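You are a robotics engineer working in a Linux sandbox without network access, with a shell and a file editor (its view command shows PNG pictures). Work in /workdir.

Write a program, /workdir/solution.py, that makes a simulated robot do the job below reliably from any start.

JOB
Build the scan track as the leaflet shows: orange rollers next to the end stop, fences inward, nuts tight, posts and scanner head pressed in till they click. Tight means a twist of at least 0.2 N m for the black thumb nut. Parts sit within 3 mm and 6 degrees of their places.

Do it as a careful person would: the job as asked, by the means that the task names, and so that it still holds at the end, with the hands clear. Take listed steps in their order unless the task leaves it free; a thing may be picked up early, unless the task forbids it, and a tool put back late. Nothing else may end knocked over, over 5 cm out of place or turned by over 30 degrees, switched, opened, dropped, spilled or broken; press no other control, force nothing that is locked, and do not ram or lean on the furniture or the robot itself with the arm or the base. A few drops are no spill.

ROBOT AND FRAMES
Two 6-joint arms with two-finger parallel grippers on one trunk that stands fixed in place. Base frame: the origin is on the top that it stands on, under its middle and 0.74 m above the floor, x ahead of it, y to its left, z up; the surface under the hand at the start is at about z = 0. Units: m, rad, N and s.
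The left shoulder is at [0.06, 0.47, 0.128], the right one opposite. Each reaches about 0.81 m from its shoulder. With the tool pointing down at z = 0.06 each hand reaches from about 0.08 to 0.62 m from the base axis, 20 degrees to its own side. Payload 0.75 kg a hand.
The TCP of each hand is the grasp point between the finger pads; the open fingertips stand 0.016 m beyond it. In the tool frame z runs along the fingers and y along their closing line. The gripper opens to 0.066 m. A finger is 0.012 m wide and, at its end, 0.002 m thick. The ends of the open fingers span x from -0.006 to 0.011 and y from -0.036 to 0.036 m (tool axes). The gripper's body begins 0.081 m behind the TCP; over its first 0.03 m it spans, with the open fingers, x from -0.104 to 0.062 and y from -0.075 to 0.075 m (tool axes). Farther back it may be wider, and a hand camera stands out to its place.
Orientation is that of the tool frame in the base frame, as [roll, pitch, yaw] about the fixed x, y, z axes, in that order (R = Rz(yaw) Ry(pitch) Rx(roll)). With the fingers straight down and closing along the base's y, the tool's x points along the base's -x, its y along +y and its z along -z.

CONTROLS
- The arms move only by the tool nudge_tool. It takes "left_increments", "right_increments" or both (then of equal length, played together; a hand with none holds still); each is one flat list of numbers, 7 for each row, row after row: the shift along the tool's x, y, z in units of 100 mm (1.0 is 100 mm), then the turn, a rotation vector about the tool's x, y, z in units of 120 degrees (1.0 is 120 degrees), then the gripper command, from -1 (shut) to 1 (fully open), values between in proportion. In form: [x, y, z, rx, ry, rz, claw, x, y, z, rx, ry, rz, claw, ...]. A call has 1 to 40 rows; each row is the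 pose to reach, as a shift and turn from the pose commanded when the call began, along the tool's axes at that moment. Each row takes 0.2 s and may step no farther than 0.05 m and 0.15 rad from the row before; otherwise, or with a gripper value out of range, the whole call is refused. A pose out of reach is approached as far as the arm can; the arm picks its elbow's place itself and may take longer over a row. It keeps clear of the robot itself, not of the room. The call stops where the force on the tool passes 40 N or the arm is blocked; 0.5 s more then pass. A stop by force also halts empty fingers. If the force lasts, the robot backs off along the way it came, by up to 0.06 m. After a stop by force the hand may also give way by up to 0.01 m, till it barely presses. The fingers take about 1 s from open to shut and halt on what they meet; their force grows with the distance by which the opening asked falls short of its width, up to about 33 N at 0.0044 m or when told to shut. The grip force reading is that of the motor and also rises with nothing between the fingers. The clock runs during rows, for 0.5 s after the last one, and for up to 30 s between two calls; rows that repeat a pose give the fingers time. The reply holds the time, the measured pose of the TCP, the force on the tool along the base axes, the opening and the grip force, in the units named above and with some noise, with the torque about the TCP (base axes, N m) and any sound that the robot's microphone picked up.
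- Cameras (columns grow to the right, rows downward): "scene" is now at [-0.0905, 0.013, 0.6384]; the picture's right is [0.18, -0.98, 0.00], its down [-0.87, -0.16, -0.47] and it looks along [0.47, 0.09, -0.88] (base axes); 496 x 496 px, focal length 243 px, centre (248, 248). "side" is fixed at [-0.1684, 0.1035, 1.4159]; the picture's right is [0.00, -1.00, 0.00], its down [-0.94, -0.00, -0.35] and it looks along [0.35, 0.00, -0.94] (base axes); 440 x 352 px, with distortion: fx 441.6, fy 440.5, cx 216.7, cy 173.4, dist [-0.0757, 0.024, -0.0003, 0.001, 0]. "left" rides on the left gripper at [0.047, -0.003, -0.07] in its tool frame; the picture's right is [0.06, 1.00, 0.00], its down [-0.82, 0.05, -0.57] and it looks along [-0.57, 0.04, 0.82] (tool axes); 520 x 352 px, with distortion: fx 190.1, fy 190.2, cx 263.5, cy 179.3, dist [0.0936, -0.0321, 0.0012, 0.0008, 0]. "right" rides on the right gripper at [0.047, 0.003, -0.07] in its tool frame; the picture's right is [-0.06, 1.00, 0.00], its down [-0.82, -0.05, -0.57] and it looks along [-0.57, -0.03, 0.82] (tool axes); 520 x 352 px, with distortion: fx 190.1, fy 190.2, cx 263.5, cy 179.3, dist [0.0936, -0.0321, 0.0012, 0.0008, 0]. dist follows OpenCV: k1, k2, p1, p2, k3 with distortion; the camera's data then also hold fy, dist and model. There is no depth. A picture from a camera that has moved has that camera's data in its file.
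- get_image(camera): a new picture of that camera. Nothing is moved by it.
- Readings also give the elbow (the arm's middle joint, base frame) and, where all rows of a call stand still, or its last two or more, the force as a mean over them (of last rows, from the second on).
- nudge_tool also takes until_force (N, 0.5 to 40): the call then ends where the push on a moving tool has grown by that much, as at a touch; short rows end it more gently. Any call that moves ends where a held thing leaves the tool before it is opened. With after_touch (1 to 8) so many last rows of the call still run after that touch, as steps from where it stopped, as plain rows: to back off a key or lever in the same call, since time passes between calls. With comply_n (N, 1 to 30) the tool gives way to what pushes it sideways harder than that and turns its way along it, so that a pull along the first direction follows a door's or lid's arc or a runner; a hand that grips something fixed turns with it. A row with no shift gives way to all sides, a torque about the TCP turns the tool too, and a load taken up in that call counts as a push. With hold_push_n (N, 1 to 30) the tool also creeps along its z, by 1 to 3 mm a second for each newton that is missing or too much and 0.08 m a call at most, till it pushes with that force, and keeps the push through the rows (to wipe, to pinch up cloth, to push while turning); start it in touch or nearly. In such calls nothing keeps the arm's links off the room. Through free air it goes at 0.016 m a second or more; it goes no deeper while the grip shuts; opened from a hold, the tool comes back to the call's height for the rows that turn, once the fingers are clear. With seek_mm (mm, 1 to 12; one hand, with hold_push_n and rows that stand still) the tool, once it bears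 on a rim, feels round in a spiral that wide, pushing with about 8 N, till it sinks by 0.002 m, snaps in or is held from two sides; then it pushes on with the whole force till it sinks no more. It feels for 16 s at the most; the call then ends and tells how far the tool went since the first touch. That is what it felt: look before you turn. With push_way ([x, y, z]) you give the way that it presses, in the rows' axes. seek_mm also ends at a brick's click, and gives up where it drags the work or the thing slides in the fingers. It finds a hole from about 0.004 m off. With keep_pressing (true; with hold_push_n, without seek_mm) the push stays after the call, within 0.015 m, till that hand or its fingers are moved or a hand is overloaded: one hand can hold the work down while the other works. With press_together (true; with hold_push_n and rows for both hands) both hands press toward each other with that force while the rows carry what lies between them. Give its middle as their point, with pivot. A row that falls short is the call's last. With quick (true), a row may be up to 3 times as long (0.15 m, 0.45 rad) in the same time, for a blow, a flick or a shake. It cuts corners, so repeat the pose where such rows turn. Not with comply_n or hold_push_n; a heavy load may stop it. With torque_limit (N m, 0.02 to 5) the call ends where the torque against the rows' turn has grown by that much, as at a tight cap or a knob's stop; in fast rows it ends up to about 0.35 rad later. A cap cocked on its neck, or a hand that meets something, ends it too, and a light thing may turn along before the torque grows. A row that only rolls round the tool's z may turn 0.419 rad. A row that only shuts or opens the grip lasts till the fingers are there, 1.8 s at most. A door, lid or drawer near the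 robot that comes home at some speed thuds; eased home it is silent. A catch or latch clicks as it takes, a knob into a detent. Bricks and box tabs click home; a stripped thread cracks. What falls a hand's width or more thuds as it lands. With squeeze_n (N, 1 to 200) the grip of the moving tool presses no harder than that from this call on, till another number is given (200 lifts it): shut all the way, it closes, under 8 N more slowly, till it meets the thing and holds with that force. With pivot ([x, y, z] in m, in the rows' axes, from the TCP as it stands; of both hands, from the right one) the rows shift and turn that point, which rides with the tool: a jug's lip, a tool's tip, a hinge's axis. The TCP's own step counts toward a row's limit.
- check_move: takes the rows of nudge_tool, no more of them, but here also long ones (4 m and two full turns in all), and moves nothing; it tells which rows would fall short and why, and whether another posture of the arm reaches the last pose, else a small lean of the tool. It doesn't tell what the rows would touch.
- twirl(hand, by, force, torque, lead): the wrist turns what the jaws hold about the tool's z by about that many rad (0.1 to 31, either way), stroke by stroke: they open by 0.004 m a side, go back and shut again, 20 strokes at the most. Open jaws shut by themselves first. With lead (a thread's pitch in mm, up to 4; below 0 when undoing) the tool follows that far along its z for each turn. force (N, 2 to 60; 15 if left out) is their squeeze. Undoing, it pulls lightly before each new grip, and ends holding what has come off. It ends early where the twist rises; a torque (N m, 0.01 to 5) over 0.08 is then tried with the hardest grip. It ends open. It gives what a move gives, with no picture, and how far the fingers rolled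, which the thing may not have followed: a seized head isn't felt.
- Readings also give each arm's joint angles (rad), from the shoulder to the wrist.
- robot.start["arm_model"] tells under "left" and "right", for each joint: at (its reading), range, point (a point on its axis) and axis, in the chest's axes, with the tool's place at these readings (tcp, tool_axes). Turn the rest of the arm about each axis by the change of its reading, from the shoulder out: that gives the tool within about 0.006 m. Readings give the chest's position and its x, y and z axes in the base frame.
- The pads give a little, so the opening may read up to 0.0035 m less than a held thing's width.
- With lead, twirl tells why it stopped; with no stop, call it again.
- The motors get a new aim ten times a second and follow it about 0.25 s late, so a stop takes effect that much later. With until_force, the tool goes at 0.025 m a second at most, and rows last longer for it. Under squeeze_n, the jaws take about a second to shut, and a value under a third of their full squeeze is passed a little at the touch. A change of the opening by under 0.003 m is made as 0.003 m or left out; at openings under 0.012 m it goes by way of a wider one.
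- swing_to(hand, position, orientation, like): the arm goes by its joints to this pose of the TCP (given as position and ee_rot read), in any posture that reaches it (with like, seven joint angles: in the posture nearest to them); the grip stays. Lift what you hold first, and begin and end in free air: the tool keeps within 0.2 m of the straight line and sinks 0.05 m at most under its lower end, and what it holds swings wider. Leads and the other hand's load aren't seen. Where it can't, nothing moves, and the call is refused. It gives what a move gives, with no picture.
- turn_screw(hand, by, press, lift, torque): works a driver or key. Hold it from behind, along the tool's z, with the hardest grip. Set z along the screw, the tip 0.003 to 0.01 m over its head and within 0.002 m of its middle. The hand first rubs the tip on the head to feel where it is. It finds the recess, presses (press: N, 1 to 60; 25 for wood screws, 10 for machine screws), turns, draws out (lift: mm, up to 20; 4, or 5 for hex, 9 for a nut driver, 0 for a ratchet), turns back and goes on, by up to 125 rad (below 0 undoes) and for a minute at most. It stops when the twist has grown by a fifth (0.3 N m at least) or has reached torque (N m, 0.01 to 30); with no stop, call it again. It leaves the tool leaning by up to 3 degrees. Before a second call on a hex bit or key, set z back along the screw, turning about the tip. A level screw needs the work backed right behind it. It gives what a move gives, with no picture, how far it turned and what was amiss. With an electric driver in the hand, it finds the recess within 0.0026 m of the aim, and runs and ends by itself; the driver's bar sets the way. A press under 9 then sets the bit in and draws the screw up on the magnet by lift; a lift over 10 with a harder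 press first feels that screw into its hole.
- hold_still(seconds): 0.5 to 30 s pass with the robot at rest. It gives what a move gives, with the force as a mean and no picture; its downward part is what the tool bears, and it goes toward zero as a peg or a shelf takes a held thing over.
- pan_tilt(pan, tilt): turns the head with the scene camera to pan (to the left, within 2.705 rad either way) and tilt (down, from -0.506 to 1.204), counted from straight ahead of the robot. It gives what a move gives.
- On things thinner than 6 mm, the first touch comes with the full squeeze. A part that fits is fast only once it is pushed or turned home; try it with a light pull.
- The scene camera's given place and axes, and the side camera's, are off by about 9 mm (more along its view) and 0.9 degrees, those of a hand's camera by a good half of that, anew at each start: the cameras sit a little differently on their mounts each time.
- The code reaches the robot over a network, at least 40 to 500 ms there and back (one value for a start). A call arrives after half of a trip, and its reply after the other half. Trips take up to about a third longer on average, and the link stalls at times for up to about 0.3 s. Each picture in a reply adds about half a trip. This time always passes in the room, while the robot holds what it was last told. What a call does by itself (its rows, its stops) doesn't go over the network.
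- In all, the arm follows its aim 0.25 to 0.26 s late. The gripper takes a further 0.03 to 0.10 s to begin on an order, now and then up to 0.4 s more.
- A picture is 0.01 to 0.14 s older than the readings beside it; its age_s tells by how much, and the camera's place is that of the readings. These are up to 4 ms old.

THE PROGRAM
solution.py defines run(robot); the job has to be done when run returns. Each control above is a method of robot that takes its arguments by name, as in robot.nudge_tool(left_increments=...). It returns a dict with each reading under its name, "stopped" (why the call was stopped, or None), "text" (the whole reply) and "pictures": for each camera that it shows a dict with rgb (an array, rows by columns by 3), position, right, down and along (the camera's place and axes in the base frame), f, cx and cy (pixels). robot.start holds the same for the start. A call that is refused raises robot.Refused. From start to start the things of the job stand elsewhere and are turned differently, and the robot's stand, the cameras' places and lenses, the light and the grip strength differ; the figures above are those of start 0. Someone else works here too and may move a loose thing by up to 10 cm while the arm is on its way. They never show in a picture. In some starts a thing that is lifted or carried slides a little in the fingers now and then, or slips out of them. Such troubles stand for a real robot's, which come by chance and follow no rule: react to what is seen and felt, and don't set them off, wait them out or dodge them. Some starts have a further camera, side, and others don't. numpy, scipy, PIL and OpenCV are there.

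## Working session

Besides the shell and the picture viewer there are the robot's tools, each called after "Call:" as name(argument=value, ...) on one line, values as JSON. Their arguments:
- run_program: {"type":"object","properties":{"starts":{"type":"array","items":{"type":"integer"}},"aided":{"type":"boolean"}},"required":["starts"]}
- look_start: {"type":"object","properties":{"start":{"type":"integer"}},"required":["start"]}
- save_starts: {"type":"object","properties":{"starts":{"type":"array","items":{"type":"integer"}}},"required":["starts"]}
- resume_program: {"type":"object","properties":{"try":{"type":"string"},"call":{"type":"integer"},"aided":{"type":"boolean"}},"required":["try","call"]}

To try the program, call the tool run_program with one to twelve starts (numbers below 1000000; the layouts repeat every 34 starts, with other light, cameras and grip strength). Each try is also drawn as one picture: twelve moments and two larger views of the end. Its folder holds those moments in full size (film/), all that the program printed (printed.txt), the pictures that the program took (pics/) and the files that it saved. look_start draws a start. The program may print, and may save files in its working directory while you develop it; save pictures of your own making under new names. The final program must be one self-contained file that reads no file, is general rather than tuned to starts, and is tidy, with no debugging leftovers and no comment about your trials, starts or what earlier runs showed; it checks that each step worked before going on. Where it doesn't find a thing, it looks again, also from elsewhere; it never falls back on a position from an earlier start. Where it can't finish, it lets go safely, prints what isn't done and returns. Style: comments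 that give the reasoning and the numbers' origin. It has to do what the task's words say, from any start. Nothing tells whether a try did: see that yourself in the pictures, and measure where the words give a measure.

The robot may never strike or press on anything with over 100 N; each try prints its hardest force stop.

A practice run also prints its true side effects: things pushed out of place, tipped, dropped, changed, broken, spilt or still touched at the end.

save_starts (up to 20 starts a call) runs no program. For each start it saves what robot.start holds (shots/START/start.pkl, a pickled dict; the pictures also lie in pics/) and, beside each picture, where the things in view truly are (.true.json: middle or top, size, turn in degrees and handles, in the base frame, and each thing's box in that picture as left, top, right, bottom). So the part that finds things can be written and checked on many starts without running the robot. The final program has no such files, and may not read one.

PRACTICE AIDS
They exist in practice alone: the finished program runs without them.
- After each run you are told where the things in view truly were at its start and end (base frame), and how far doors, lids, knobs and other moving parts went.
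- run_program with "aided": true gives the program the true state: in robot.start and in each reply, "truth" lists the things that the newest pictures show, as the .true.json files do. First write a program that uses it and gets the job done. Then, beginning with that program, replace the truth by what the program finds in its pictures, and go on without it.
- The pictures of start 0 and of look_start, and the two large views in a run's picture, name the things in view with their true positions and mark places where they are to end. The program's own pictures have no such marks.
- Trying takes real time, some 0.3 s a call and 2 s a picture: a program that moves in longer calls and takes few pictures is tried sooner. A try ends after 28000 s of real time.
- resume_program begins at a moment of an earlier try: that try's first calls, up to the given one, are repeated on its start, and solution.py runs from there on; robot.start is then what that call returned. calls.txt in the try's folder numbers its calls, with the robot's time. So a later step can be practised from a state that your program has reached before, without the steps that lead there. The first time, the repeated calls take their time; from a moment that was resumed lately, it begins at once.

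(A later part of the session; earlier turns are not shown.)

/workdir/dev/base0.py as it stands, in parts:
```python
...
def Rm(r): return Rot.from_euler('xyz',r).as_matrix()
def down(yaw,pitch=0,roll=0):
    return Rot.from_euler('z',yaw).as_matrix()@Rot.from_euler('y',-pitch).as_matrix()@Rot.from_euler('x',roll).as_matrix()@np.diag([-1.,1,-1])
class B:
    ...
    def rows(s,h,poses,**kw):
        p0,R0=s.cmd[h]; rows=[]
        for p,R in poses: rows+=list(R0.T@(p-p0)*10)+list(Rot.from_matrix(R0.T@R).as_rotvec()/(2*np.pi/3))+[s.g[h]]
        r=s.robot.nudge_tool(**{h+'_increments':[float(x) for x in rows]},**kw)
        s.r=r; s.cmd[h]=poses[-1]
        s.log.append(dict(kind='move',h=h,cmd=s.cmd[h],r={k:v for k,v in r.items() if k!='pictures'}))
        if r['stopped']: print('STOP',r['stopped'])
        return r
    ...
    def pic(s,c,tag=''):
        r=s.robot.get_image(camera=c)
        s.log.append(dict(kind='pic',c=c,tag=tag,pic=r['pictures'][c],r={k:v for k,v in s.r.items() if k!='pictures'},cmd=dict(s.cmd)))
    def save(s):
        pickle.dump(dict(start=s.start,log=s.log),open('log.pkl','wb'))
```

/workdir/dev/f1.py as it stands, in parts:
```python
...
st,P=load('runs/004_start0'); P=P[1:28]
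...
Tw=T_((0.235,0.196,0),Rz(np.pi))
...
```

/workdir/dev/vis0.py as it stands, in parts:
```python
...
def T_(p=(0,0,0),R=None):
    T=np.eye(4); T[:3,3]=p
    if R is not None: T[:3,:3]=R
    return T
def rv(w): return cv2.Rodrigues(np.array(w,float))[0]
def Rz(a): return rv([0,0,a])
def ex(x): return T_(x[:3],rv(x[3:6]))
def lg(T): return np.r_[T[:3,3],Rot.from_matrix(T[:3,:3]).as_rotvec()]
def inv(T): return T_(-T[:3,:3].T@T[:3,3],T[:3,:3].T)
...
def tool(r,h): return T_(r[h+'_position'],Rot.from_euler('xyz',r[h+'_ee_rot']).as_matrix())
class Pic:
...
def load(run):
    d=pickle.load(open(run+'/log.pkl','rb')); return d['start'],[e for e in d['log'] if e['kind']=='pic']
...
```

View /workdir/view/a.png

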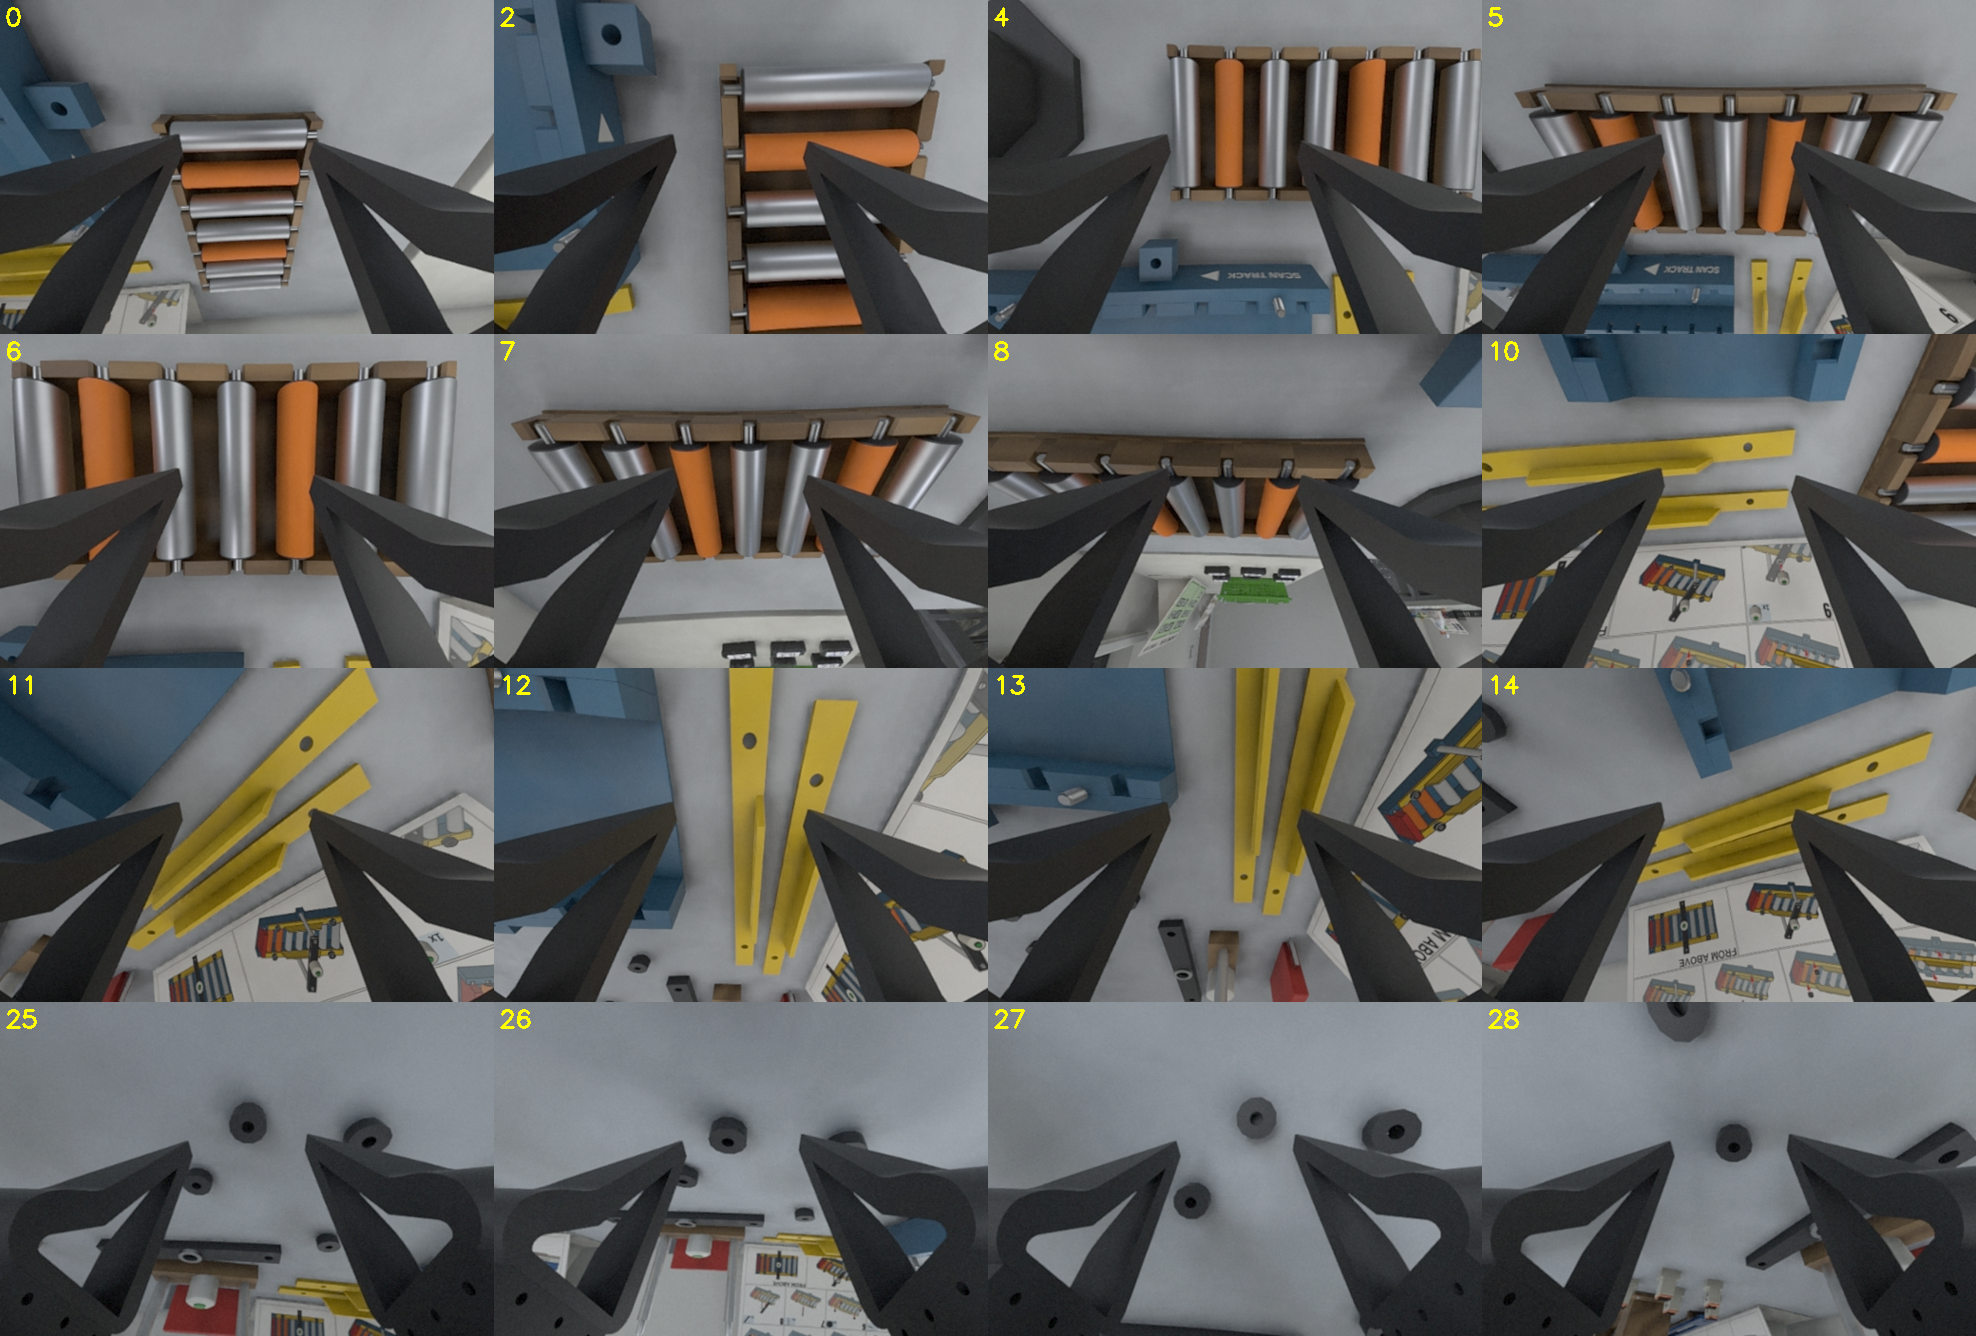

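View /workdir/view/b.png

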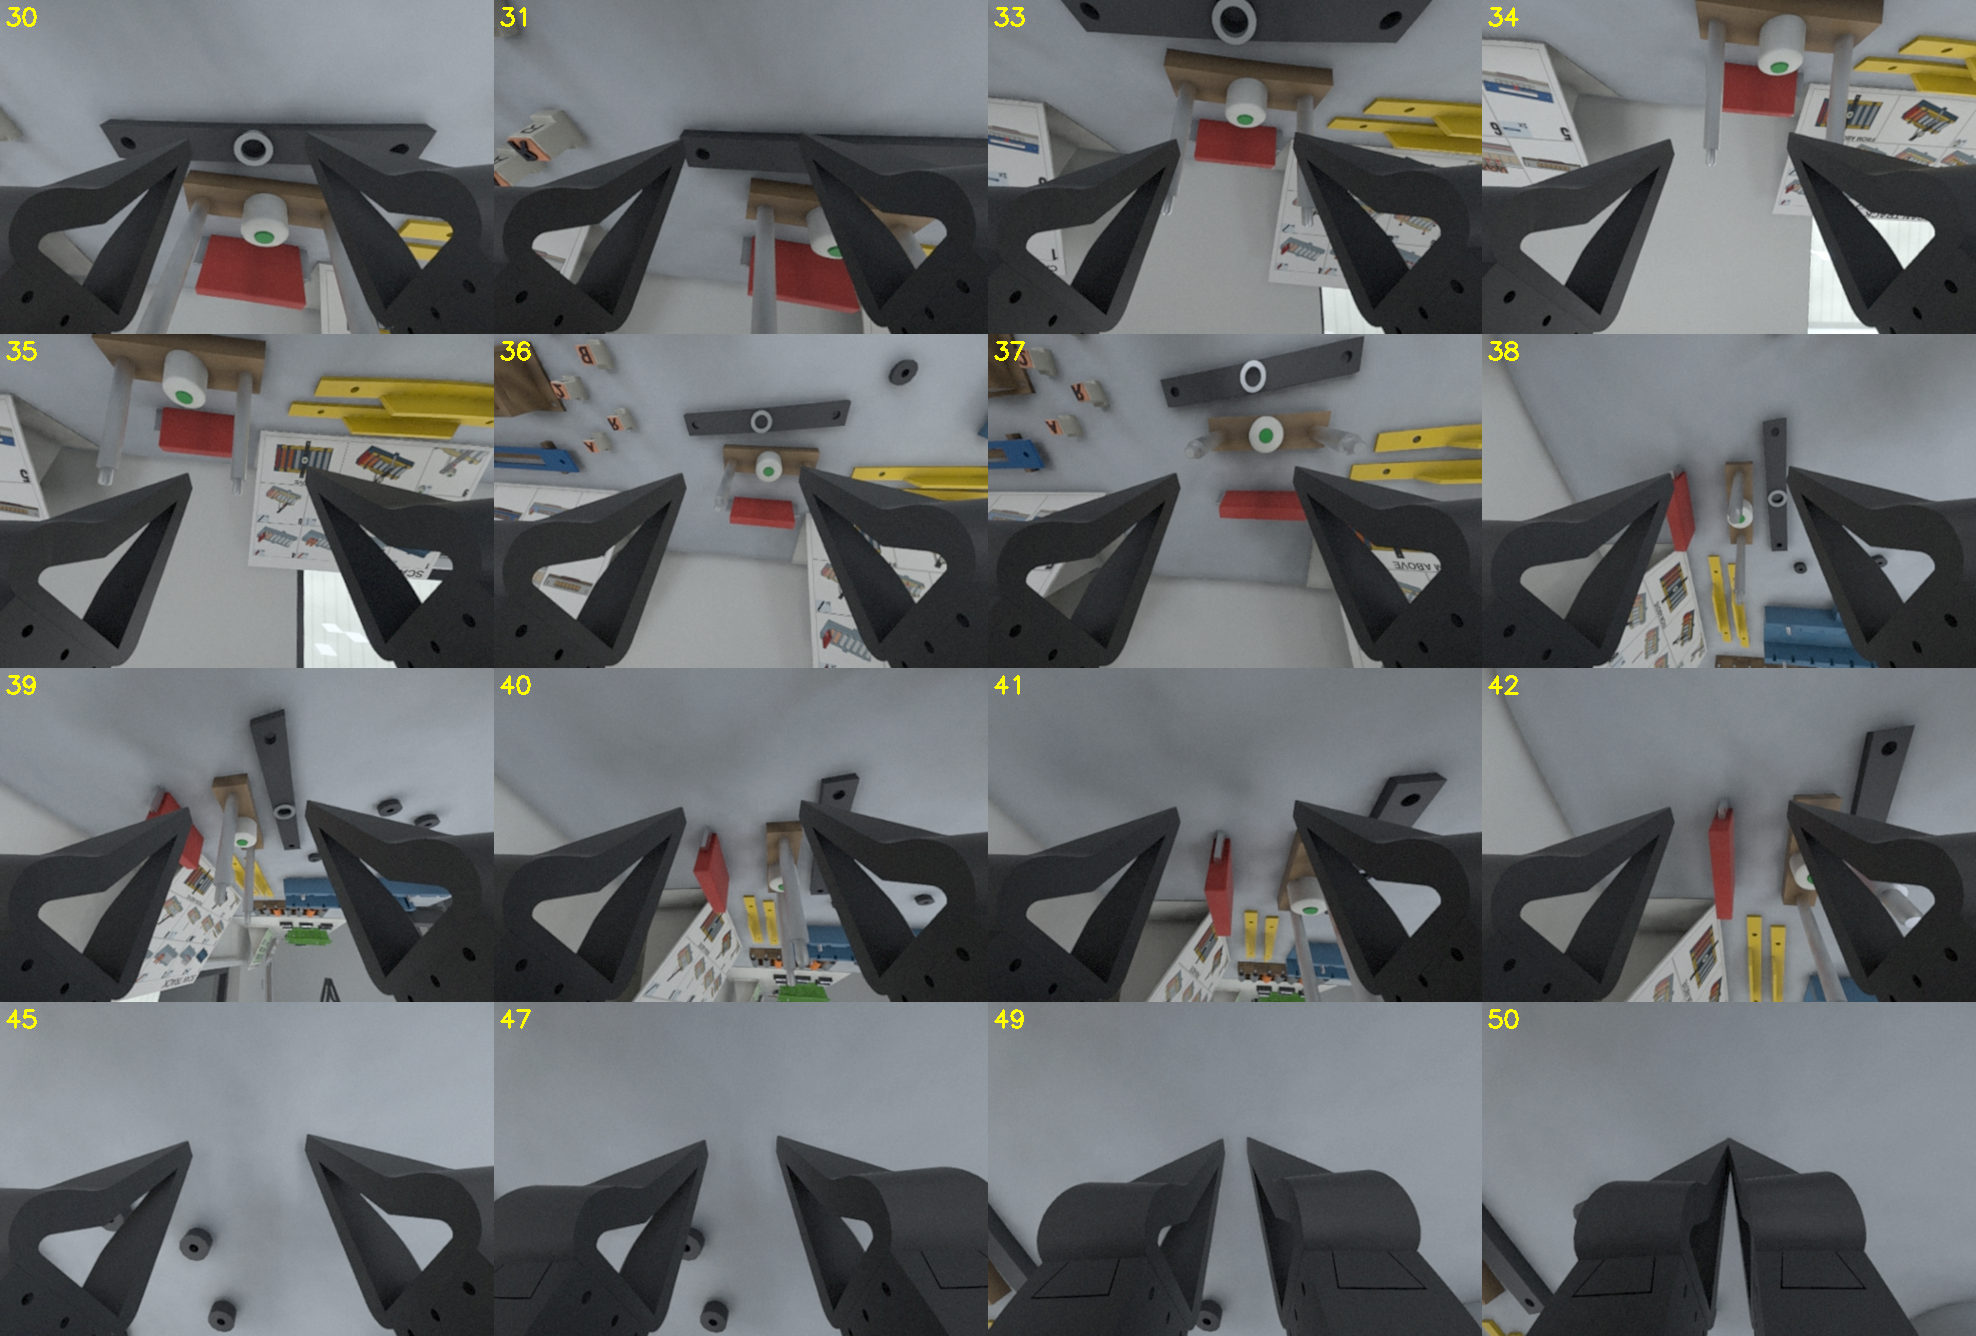

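```bash
cd /workdir; cat > dev/kin0.py <<'E'
from f1 import *
np.set_printoptions(suppress=True,linewidth=200,precision=2)
def Ry(a): return rv([0,a,0])
SIDE={'left':1,'right':-1}
def fk(h,q,dl=np.zeros(6)):
    T=T_(np.array((0.06,0.47*SIDE[h],0.128))+dl[3:6],Rz(q[0])@Ry(q[1]))@T_((0.05955+dl[0],0,0.3+dl[1]),Ry(q[2]))@T_((0,0,0.3+dl[2]),Rz(q[3])@Ry(q[4])@Rz(q[5]))@T_((0,0,0.1997))
    return T
def ik(h,T):
    w=T[:3,3]-0.1997*T[:3,2]-(0.06,0.47*SIDE[h],0.128); q0=np.arctan2(w[1],w[0]); r=np.hypot(w[0],w[1]); L1=np.hypot(0.05955,0.3); al=np.arctan2(0.05955,0.3)
    e=np.arccos(np.clip((r*r+w[2]**2-L1**2-0.09)/(2*L1*0.3),-1,1)); q1=np.arctan2(r,w[2])-np.arctan2(0.3*np.sin(e),L1+0.3*np.cos(e))-al; q2=e+al
    M=(Rz(q0)@Ry(q1+q2)).T@T[:3,:3]
    return np.array([q0,q1,q2,np.arctan2(M[1,2],M[0,2]),np.arccos(M[2,2]),np.arctan2(M[2,1],-M[2,0])])
def torques(q):
    re=0.3*np.sin(q[1])+0.06*np.cos(q[1]); rf=0.3*np.sin(q[1]+q[2]); R=Ry(q[1]+q[2]); R5=R@Rz(q[3]); z=(R5@Ry(q[4]))[:,2]
    m=np.cross(z,[0,0,-0.05]); t3=1.18*rf+m[1]
    return 9.81*np.array([0,2.0*re+t3,t3,m@R[:,2],m@R5[:,1],0])
def mount(start,h): return inv(tool(start,h))@Pic(start['pictures'][h]).T
def model(h,q,x,M,sg=0):
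    return fk(h,q+x[:6]+x[12:18]*torques(q)+x[24:30]*sg,x[18:24])@M@ex(x[6:12])
def calib(h,Q,Ts,M,Tw,sd,SG=None,freeframe=(0.0005,0.0005,0.0002,0.001,0.001,0.008)):
    sd=np.r_[sd,freeframe]; fr=np.nonzero(sd)[0]
    if SG is None: SG=np.zeros((len(Q),6))
    def full(y): x=np.zeros(36); x[fr]=y*sd[fr]; return x
    def res(y):
        x=full(y); r=[]
        for q,T,sg in zip(Q,Ts,SG):
            d=lg(inv(model(h,q,x,M,sg))@Tw@ex(x[30:])@inv(T)); r.append(np.r_[d[:3]*1e3,np.degrees(d[3:])*5]/0.4)
        return np.r_[np.ravel(r),y]
    s=least_squares(res,np.zeros(len(fr)),loss='soft_l1',f_scale=2); x=full(s.x); r=s.fun[:6*len(Q)].reshape(-1,6)*0.4
    print('off',np.degrees(x[:6]),'cam',x[6:9]*1e3,np.degrees(x[9:12]),'sag',np.degrees(x[13:17]),'len',x[18:24]*1e3,'bl',np.degrees(x[24:30]),'fr',x[30:33]*1e3,np.degrees(x[33:]),'\n   rms',np.sqrt((r**2).mean(0))/[1,1,1,5,5,5])
    return x
def SD(sag=0.005,ln=0,base=0,bl=0): return np.r_[[0.05]*6,[0.005]*3,[0.008]*3,0,sag,sag,sag*3,sag*3,0,[ln]*3,[base]*3,[bl]*6]
E
cat > dev/k3.py <<'E'
from kin0 import *
par,Ts=pickle.load(open('dev/Ts2.pkl','rb'))
M=mount(st,'left'); Q=[ik('left',p.T@inv(M)) for p in pics]
print(Q[0],P[0]['r']['left_joint angles'])
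SG=np.sign(np.diff(np.r_[[ik('left',tool(st,'left'))],Q],axis=0))
SG2=np.array([np.clip((ik('left',T_(*e['cmd']['left']))-q)/0.003,-1,1) for e,q in zip(P,Q)])
keep=[i for i in range(len(pics)) if i not in(7,14)]
A=lambda L:[L[i] for i in keep]
for kw in(dict(sag=0),dict(),dict(sag=0,ln=0.002),dict(ln=0.002),dict(ln=0.002,base=0.002)):
    print(kw); x=calib('left',A(Q),A(Ts),M,Tw,SD(**kw))
x=calib('left',A(Q),A(Ts),M,Tw,SD(ln=0.002,bl=0.003),A(SG))
x=calib('left',A(Q),A(Ts),M,Tw,SD(ln=0.002,bl=0.003),A(SG2))
for e,q,sg in list(zip(P,Q,SG))[:27]: print(np.degrees(ik('left',T_(*e['cmd']['left']))-q),sg)
E
python3 dev/k3.py
```

```text
[-0.66  0.3   1.22 -0.4   2.09 -0.77] [0.658, 0.295, 0.0, 1.216, 0.398, 2.091, 0.768]
{'sag': 0}
off [-0.25  0.77 -0.35  2.87  1.49  1.71] cam [ 1.69 -2.01  4.07] [0.07 0.2  0.17] sag [0. 0. 0. 0.] len [0. 0. 0. 0. 0. 0.] bl [0. 0. 0. 0. 0. 0.] fr [ 1.19 -3.24  0.84] [-0.   -0.3   0.81] 
   rms [0.28 0.47 0.34 0.07 0.06 0.05]
{}
off [-0.25  0.8  -0.6   2.87  1.47  1.72] cam [ 1.7  -2.04  4.1 ] [0.08 0.2  0.17] sag [-0.    0.08  0.27 -0.04] len [0. 0. 0. 0. 0. 0.] bl [0. 0. 0. 0. 0. 0.] fr [ 1.18 -3.26  0.66] [-0.01 -0.3   0.81] 
   rms [0.28 0.44 0.37 0.07 0.06 0.05]
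{'sag': 0, 'ln': 0.002}
off [-0.35  0.6  -0.22  2.87  1.5   1.71] cam [ 1.67 -2.08  4.4 ] [0.07 0.19 0.17] sag [0. 0. 0. 0.] len [ 0.08 -0.01  1.62  0.    0.    0.  ] bl [0. 0. 0. 0. 0. 0.] fr [ 1.03 -2.12  0.49] [ 0.03 -0.27  0.71] 
   rms [0.34 0.5  0.26 0.07 0.06 0.05]
{'ln': 0.002}
off [-0.38  0.35 -0.83  2.89  1.5   1.7 ] cam [ 1.69 -2.11  4.45] [0.09 0.2  0.17] sag [0.02 0.22 0.16 0.04] len [ 0.08 -0.15  2.39  0.    0.    0.  ] bl [0. 0. 0. 0. 0. 0.] fr [ 1.   -1.98  0.31] [ 0.02 -0.25  0.68] 
   rms [0.3  0.43 0.26 0.07 0.07 0.04]
{'ln': 0.002, 'base': 0.002}
off [-0.68  0.23 -0.41  2.9   1.7   1.74] cam [ 1.78 -1.29  2.65] [0.06 0.2  0.17] sag [ 0.01  0.04 -0.12 -0.07] len [ 0.06  0.01  0.9   2.84 -1.88 -4.57] bl [0. 0. 0. 0. 0. 0.] fr [ 0.15 -0.11  0.03] [ 0.12 -0.17  0.35] 
   rms [0.25 0.28 0.21 0.06 0.06 0.03]
off [-0.38  0.31 -0.86  2.89  1.51  1.7 ] cam [ 1.69 -2.03  4.27] [0.09 0.19 0.17] sag [0.03 0.23 0.16 0.02] len [ 0.02 -0.46  2.39  0.    0.    0.  ] bl [-0.02  0.01  0.02 -0.01 -0.   -0.02] fr [ 1.   -2.    0.27] [ 0.03 -0.25  0.68] 
   rms [0.31 0.42 0.24 0.07 0.06 0.04]
off [-0.39  0.33 -0.82  2.91  1.5   1.7 ] cam [ 1.68 -2.07  4.43] [0.08 0.2  0.18] sag [0.03 0.22 0.15 0.04] len [ 0.06 -0.24  2.39  0.    0.    0.  ] bl [-0.03  0.    0.01  0.01  0.   -0.02] fr [ 0.99 -1.98  0.28] [ 0.02 -0.23  0.67] 
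   rms [0.3  0.42 0.24 0.07 0.06 0.04]
[ 0.17  0.06  0.03 -0.37 -0.   -0.24] [ 1.  1. -1. -1.  1. -1.]
[-0.14 -0.77  0.59 -0.28  0.1   0.46] [-1. -1.  1.  1. -1.  1.]
[ 0.18 -0.52  0.42 -0.5  -0.22  0.19] [-1. -1.  1.  1. -1. -1.]
[ 0.67  0.49  0.28 -0.51 -0.2   0.78] [ 1.  1.  1.  1. -1.  1.]
[ 0.14  0.36 -0.61 -0.42  0.12  0.26] [ 1.  1. -1. -1.  1.  1.]
[ 0.14  0.35 -0.12 -0.18 -0.05  0.33] [ 1.  1. -1. -1.  1.  1.]
[-0.43 -0.82  0.7  -0.42  0.11 -0.31] [-1. -1.  1. -1. -1. -1.]
[-0.58 -0.48  0.39 -0.64  0.16 -0.41] [-1. -1.  1. -1. -1. -1.]
[-0.47  0.55 -0.5  -0.68 -0.09 -0.15] [-1.  1. -1. -1.  1. -1.]
[ 0.01  0.18 -0.39 -0.23  0.18  0.28] [ 1.  1. -1.  1.  1.  1.]
[-0.06 -1.44  1.07 -0.15 -0.28  0.47] [-1. -1. -1.  1.  1.  1.]
[ 0.53 -0.58  0.11 -0.16  0.52  0.61] [ 1. -1.  1. -1. -1.  1.]
[-0.35  0.12 -0.34 -0.2  -0.06 -0.14] [-1.  1. -1.  1. -1. -1.]
[ 0.    0.42 -0.6  -0.19  0.01  0.15] [ 1.  1. -1. -1.  1.  1.]
[-0.2  -0.56  0.29 -0.53  0.11  0.15] [-1. -1.  1.  1. -1. -1.]
[0.25 0.08 0.14 0.13 0.22 0.1 ] [ 1. -1.  1. -1. -1.  1.]
[-0.15  0.09 -0.17 -0.28 -0.22 -0.01] [-1.  1. -1.  1.  1. -1.]
[-0.07 -0.75  0.51 -0.55  0.44 -0.19] [-1. -1.  1. -1.  1. -1.]
[ 0.09  0.5  -0.78  0.23  0.04  0.21] [ 1.  1. -1. -1. -1.  1.]
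[-0.38  0.06  0.06 -0.05 -0.44 -0.01] [-1.  1. -1.  1.  1.  1.]
[-0.52 -0.67  0.28 -0.01 -0.11 -0.63] [-1. -1.  1. -1. -1. -1.]
[-0.06 -0.67 -0.82 -0.36  0.11  0.11] [-1. -1. -1.  1.  1. -1.]
[ 0.06 -0.59  0.35 -0.62  0.04 -0.18] [-1. -1.  1.  1. -1. -1.]
[ 0.48  0.1  -0.34 -0.69 -0.12 -0.28] [ 1.  1. -1.  1.  1. -1.]
[ 0.74 -0.7   0.77 -0.68 -0.46  1.  ] [ 1. -1.  1. -1. -1.  1.]
[ 0.04  0.27 -0.71 -0.75  0.13  0.03] [-1.  1. -1. -1.  1.  1.]
[ 0.32 -0.84  0.55 -0.08 -0.13  0.49] [ 1. -1.  1.  1.  1.  1.]
```

```bash
cd /workdir; cat dev/base0.py > solution.py; cat >> solution.py <<'E'
def rv(w): return Rot.from_rotvec(w).as_matrix()
def Rz(a): return rv([0,0,a])
def Ry(a): return rv([0,a,0])
def T_(p=(0,0,0),R=np.eye(3)):
    T=np.eye(4); T[:3,3]=p; T[:3,:3]=R; return T
SIDE={'left':1,'right':-1}
def fk(h,q):
    return T_(np.array((0.06,0.47*SIDE[h],0.128)),Rz(q[0])@Ry(q[1]))@T_((0.05955,0,0.3),Ry(q[2]))@T_((0,0,0.3),Rz(q[3])@Ry(q[4])@Rz(q[5]))@T_((0,0,0.1997))
def ik(h,T):
    w=T[:3,3]-0.1997*T[:3,2]-(0.06,0.47*SIDE[h],0.128); q0=np.arctan2(w[1],w[0]); r=np.hypot(w[0],w[1]); L1=np.hypot(0.05955,0.3); al=np.arctan2(0.05955,0.3)
    e=np.arccos(np.clip((r*r+w[2]**2-L1**2-0.09)/(2*L1*0.3),-1,1)); q1=np.arctan2(r,w[2])-np.arctan2(0.3*np.sin(e),L1+0.3*np.cos(e))-al; q2=e+al
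    M=(Rz(q0)@Ry(q1+q2)).T@T[:3,:3]
    return np.array([q0,q1,q2,np.arctan2(M[1,2],M[0,2]),np.arccos(M[2,2]),np.arctan2(M[2,1],-M[2,0])])
def run(robot):
    np.set_printoptions(suppress=True,precision=2,linewidth=200)
    b=B(robot); rng=np.random.default_rng(0)
    F=[t for t in robot.start['truth'] if t['name']=='track frame'][0]; c=np.array(F['centre'])
    def goq(h,q,hold=2):
        q0=ik(h,T_(*b.cmd[h])); n=2
        while True:
            Ts=[fk(h,q0+(q-q0)*i/n) for i in range(n+1)]
            if all(np.linalg.norm(A[:3,3]-Bb[:3,3])<0.045 and Rot.from_matrix(A[:3,:3].T@Bb[:3,:3]).magnitude()<0.14 for A,Bb in zip(Ts,Ts[1:])): break
            n+=1
        ps=[(T[:3,3],T[:3,:3]) for T in Ts[1:]]; ps+=[ps[-1]]*hold
        for i in range(0,len(ps),40): r=b.rows(h,ps[i:i+40])
        return r
    rd=lambda h:ik(h,T_(b.r[h+'_position'],Rm(b.r[h+'_ee_rot'])))
    try:
        for h,o in(('left','right'),('right','left')):
            goq(o,ik(o,T_((0.3,0.5*SIDE[o],0.3),down(0))),0)
            qs=[]
            while len(qs)<22:
                p=c+rng.uniform([-0.25,-0.35,0.15],[0.2,0.35,0.32]); R=down(rng.uniform(-np.pi,np.pi),rng.uniform(-0.7,0.7),rng.uniform(-0.6,0.6))
                q=ik(h,T_(p,R)); v=R.T@(c-p)-[0.047,0,-0.07]; d=np.linalg.norm(v)
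                if p[0]<0.14 or p[0]>0.5 or q[2]<0.4 or q[2]>2.4 or abs(q[3])>1.2 or not 0.4<q[4]<2.1 or abs(q[5])>2.6 or q[1]>1.1 or d>0.42 or v@[-0.35,0,0.94]/d<0.96: continue
                qs.append(q)
            qs.sort(key=lambda q:q[5])
            for q in qs: goq(h,q); b.pic(h,'frame')
        h='right'; q=ik(h,T_((0.35,-0.15,0.2),down(0))); goq(h,q,0); q0=q.copy()
        print('arr',np.degrees(rd(h)-q0))
        for s in(0.5,1,3):
            b.r=robot.hold_still(seconds=s); print('hold',np.degrees(rd(h)-q0),b.r[h+'_contact_force'],b.r[h+'_torque'])
        if abs(c[1]-0.04)<0.002:
          for d in [0.15]*10+[-0.15]*16+[0.5]*4+[-0.5]*4:
            q=q+np.radians(d); T=fk(h,q); b.rows(h,[(T[:3,3],T[:3,:3])]*2); print('%.2f'%np.degrees(q-q0)[0],np.degrees(rd(h)-q0))
    finally: b.save()
E
```

```text
(no output)
```

Call:
run_program(starts=[5,8,16], aided=true)

```text
start 5: the program ran to its end; ended at 158 s after 128 calls; force stops 0; side effects: none; picture: runs/006_start5/film.png
truly, at the start (base frame, m): track frame middle [0.35, 0.04, 0.03], turned -90.0 degrees; steel roller middle [0.278, 0.34, 0.024], turned 180.0 degrees; steel roller middle [0.368, 0.34, 0.024], turned 0.0 degrees; steel roller middle [0.416, 0.34, 0.024], turned 180.0 degrees; steel roller middle [0.506, 0.34, 0.024], turned 0.0 degrees; steel roller middle [0.554, 0.34, 0.024], turned 180.0 degrees; brake roller middle [0.322, 0.34, 0.024], turned 0.0 degrees; brake roller middle [0.46, 0.34, 0.024], turned 0.0 degrees; end stop middle [0.599, -0.375, 0.033], turned 15.0 degrees; guide rail middle [0.148, 0.118, 0.015], turned -90.0 degrees; guide rail middle [0.555, 0.055, 0.015], turned -89.0 degrees; arch beam middle [0.408, -0.332, 0.008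], turned -86.0 degrees; black thumb nut middle [0.13, -0.139, 0.007], turned -37.0 degrees; black thumb nut middle [0.187, -0.291, 0.007], turned -126.0 degrees; black thumb nut middle [0.234, -0.213, 0.007], turned 111.0 degrees; black thumb nut middle [0.345, -0.185, 0.007], turned 26.0 degrees
truly, at the end (base frame, m): track frame middle [0.35, 0.04, 0.03], turned -90.0 degrees; steel roller middle [0.278, 0.34, 0.024], turned 180.0 degrees; steel roller middle [0.368, 0.34, 0.024], turned 0.0 degrees; steel roller middle [0.416, 0.34, 0.024], turned 180.0 degrees; steel roller middle [0.506, 0.34, 0.024], turned 0.0 degrees; steel roller middle [0.554, 0.34, 0.024], turned 180.0 degrees; brake roller middle [0.322, 0.34, 0.024], turned 0.0 degrees; brake roller middle [0.46, 0.34, 0.024], turned 0.0 degrees; end stop middle [0.599, -0.375, 0.033], turned 15.0 degrees; guide rail middle [0.148, 0.118, 0.015], turned -90.0 degrees; guide rail middle [0.555, 0.055, 0.015], turned -89.0 degrees; arch beam middle [0.408, -0.332, 0.008], turned -86.0 degrees; black thumb nut middle [0.13, -0.139, 0.007], turned -37.0 degrees; black thumb nut middle [0.187, -0.291, 0.007], turned -126.0 degrees; black thumb nut middle [0.234, -0.213, 0.007], turned 111.0 degrees; black thumb nut middle [0.345, -0.185, 0.007], turned 26.0 degrees
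arr [ 0.29 -0.3   0.31 -0.27 -0.14  0.5 ]
hold [ 0.3  -0.28  0.27 -0.27 -0.11  0.51] [-0.8, -1.4, -0.8] [-0.05, -0.04, -0.04]
hold [ 0.3  -0.25  0.21 -0.27 -0.08  0.51] [-2.2, -0.8, -2.3] [-0.02, -0.05, -0.06]
hold [ 0.27 -0.24  0.17 -0.24 -0.1   0.48] [-1.4, -1.7, -0.4] [-0.01, -0.01, -0.08]
0.15 [ 0.27 -0.11  0.24  0.32  0.12  0.48]
0.30 [0.29 0.13 0.19 0.21 0.29 0.49]
0.45 [0.29 0.16 0.17 0.21 0.29 0.49]
0.60 [0.29 0.21 0.29 0.39 0.27 0.49]
0.75 [0.56 0.35 0.5  0.66 0.39 0.75]
0.90 [0.62 0.69 0.5  0.83 0.73 0.85]
1.05 [0.67 0.63 0.91 1.05 0.56 0.89]
1.20 [1.01 0.8  1.01 1.25 0.85 0.92]
1.35 [1.11 1.16 0.8  1.26 1.31 1.07]
1.50 [1.19 1.05 1.43 1.44 1.02 1.19]
1.35 [1.16 1.09 1.4  1.54 1.24 1.16]
1.20 [1.2  1.12 1.35 1.45 1.18 1.19]
1.05 [1.19 1.21 1.19 1.07 1.08 1.15]
0.90 [1.2  1.16 1.24 1.01 0.71 1.17]
0.75 [1.15 1.19 1.19 1.   0.74 1.11]
0.60 [1.06 1.13 0.95 0.61 0.7  1.04]
0.45 [0.91 1.12 0.96 0.49 0.23 0.78]
0.30 [0.71 1.18 0.57 0.42 0.36 0.48]
0.15 [0.56 1.16 0.33 0.32 0.31 0.34]
0.00 [0.3  1.08 0.24 0.22 0.23 0.08]
-0.15 [ 0.24  0.78  0.21 -0.14 -0.07  0.03]
-0.30 [ 0.    0.61  0.15 -0.17 -0.41 -0.09]
-0.45 [-0.14  0.58  0.02 -0.22 -0.37 -0.22]
-0.60 [-0.15  0.34 -0.04 -0.56 -0.53 -0.23]
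-0.75 [-0.33 -0.16 -0.19 -0.57 -1.23 -0.42]
-0.90 [-0.46 -0.2  -0.19 -0.77 -1.14 -0.54]
-0.40 [-0.47 -0.16 -0.3  -0.63 -0.64 -0.55]
0.10 [-0.18 -0.18 -0.01 -0.08 -0.32 -0.27]
0.60 [0.27 0.17 0.45 0.43 0.19 0.35]
1.10 [0.9  0.7  0.84 0.83 0.82 1.07]
0.60 [0.88 0.73 0.8  0.66 0.77 1.  ]
0.10 [0.48 0.73 0.66 0.18 0.13 0.44]
-0.40 [-0.03  0.65  0.15 -0.25 -0.36 -0.06]
-0.90 [-0.58  0.2  -0.48 -0.58 -0.7  -0.66]

start 8: the program ran to its end; ended at 130 s after 94 calls; force stops 0; side effects: none; picture: runs/006_start8/film.png
truly, at the start (base frame, m): track frame middle [0.233, -0.047, 0.03], turned -94.0 degrees; steel roller middle [0.178, 0.24, 0.024], turned -180.0 degrees; steel roller middle [0.268, 0.24, 0.024], turned 0.0 degrees; steel roller middle [0.316, 0.24, 0.024], turned -180.0 degrees; steel roller middle [0.406, 0.24, 0.024], turned 0.0 degrees; steel roller middle [0.454, 0.24, 0.024], turned -180.0 degrees; brake roller middle [0.222, 0.24, 0.024], turned 0.0 degrees; brake roller middle [0.36, 0.24, 0.024], turned 0.0 degrees; end stop middle [0.498, -0.404, 0.033], turned 64.0 degrees; guide rail middle [0.406, -0.061, 0.015], turned -93.0 degrees; guide rail middle [0.462, -0.03, 0.015], turned -91.0 degrees; arch beam middle [0.343, -0.537, 0.008], turned -177.0 degrees; black thumb nut middle [0.024, -0.299, 0.007], turned 82.0 degrees; black thumb nut middle [0.135, -0.293, 0.007], turned -162.0 degrees; black thumb nut middle [0.213, -0.3, 0.007], turned -171.0 degrees; black thumb nut middle [0.305, -0.349, 0.007], turned 102.0 degrees
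truly, at the end (base frame, m): track frame middle [0.233, -0.047, 0.03], turned -94.0 degrees; steel roller middle [0.178, 0.24, 0.024], turned -180.0 degrees; steel roller middle [0.268, 0.24, 0.024], turned 0.0 degrees; steel roller middle [0.316, 0.24, 0.024], turned -180.0 degrees; steel roller middle [0.406, 0.24, 0.024], turned 0.0 degrees; steel roller middle [0.454, 0.24, 0.024], turned -180.0 degrees; brake roller middle [0.222, 0.24, 0.024], turned 0.0 degrees; brake roller middle [0.36, 0.24, 0.024], turned 0.0 degrees; end stop middle [0.498, -0.404, 0.033], turned 64.0 degrees; guide rail middle [0.406, -0.061, 0.015], turned -93.0 degrees; guide rail middle [0.462, -0.03, 0.015], turned -91.0 degrees; arch beam middle [0.343, -0.537, 0.008], turned -177.0 degrees; black thumb nut middle [0.024, -0.299, 0.007], turned 82.0 degrees; black thumb nut middle [0.135, -0.293, 0.007], turned -162.0 degrees; black thumb nut middle [0.213, -0.3, 0.007], turned -171.0 degrees; black thumb nut middle [0.305, -0.349, 0.007], turned 102.0 degrees
arr [-0.19  0.15 -0.51  0.06  0.29  0.93]
hold [-0.16  0.25 -0.5  -0.06  0.31  0.45] [-1.7, -2.3, 0.4] [0.05, 0.02, 0.0]
hold [-0.14  0.25 -0.48 -0.06  0.3   0.47] [-1.6, -1.1, 0.3] [0.05, -0.02, -0.08]
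hold [-0.11  0.27 -0.45 -0.06  0.25  0.5 ] [-0.8, -0.8, -0.6] [0.02, -0.02, -0.06]

start 16: the program ran to its end; ended at 124 s after 94 calls; force stops 0; side effects: none; picture: runs/006_start16/film.png
truly, at the start (base frame, m): track frame middle [0.36, 0.159, 0.03], turned -89.0 degrees; steel roller middle [0.278, 0.44, 0.024], turned 180.0 degrees; steel roller middle [0.368, 0.44, 0.024], turned 0.0 degrees; steel roller middle [0.416, 0.44, 0.024], turned 180.0 degrees; steel roller middle [0.506, 0.44, 0.024], turned 0.0 degrees; steel roller middle [0.554, 0.44, 0.024], turned 180.0 degrees; brake roller middle [0.322, 0.44, 0.024], turned 0.0 degrees; brake roller middle [0.46, 0.44, 0.024], turned 0.0 degrees; end stop middle [0.541, -0.194, 0.033], turned 16.0 degrees; guide rail middle [0.521, 0.152, 0.015], turned -90.0 degrees; guide rail middle [0.566, 0.155, 0.015], turned -90.0 degrees; arch beam middle [0.404, -0.222, 0.008], turned -91.0 degrees; black thumb nut middle [0.159, -0.003, 0.007], turned 71.0 degrees; black thumb nut middle [0.171, -0.126, 0.007], turned -157.0 degrees; black thumb nut middle [0.251, -0.071, 0.007], turned 53.0 degrees; black thumb nut middle [0.205, -0.2, 0.007], turned -72.0 degrees
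truly, at the end (base frame, m): track frame middle [0.36, 0.159, 0.03], turned -89.0 degrees; steel roller middle [0.278, 0.44, 0.024], turned 180.0 degrees; steel roller middle [0.368, 0.44, 0.024], turned 0.0 degrees; steel roller middle [0.416, 0.44, 0.024], turned 180.0 degrees; steel roller middle [0.506, 0.44, 0.024], turned 0.0 degrees; steel roller middle [0.554, 0.44, 0.024], turned 180.0 degrees; brake roller middle [0.322, 0.44, 0.024], turned 0.0 degrees; brake roller middle [0.46, 0.44, 0.024], turned 0.0 degrees; end stop middle [0.541, -0.194, 0.033], turned 16.0 degrees; guide rail middle [0.521, 0.152, 0.015], turned -90.0 degrees; guide rail middle [0.566, 0.155, 0.015], turned -90.0 degrees; arch beam middle [0.404, -0.222, 0.008], turned -91.0 degrees; black thumb nut middle [0.159, -0.003, 0.007], turned 71.0 degrees; black thumb nut middle [0.171, -0.126, 0.007], turned -157.0 degrees; black thumb nut middle [0.251, -0.071, 0.007], turned 53.0 degrees; black thumb nut middle [0.205, -0.2, 0.007], turned -72.0 degrees
arr [-0.34  0.9   0.41  0.36 -0.17 -0.04]
hold [-0.39  0.9   0.29  0.56 -0.02 -0.2 ] [-0.6, 0.7, -1.8] [-0.01, -0.05, -0.07]
hold [-0.4   0.8   0.34  0.55 -0.13 -0.21] [0.7, 0.1, -2.1] [0.05, -0.06, -0.05]
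hold [-0.37  0.78  0.22  0.55 -0.06 -0.18] [0.2, 0.3, -1.4] [0.01, 0.0, -0.03]
```

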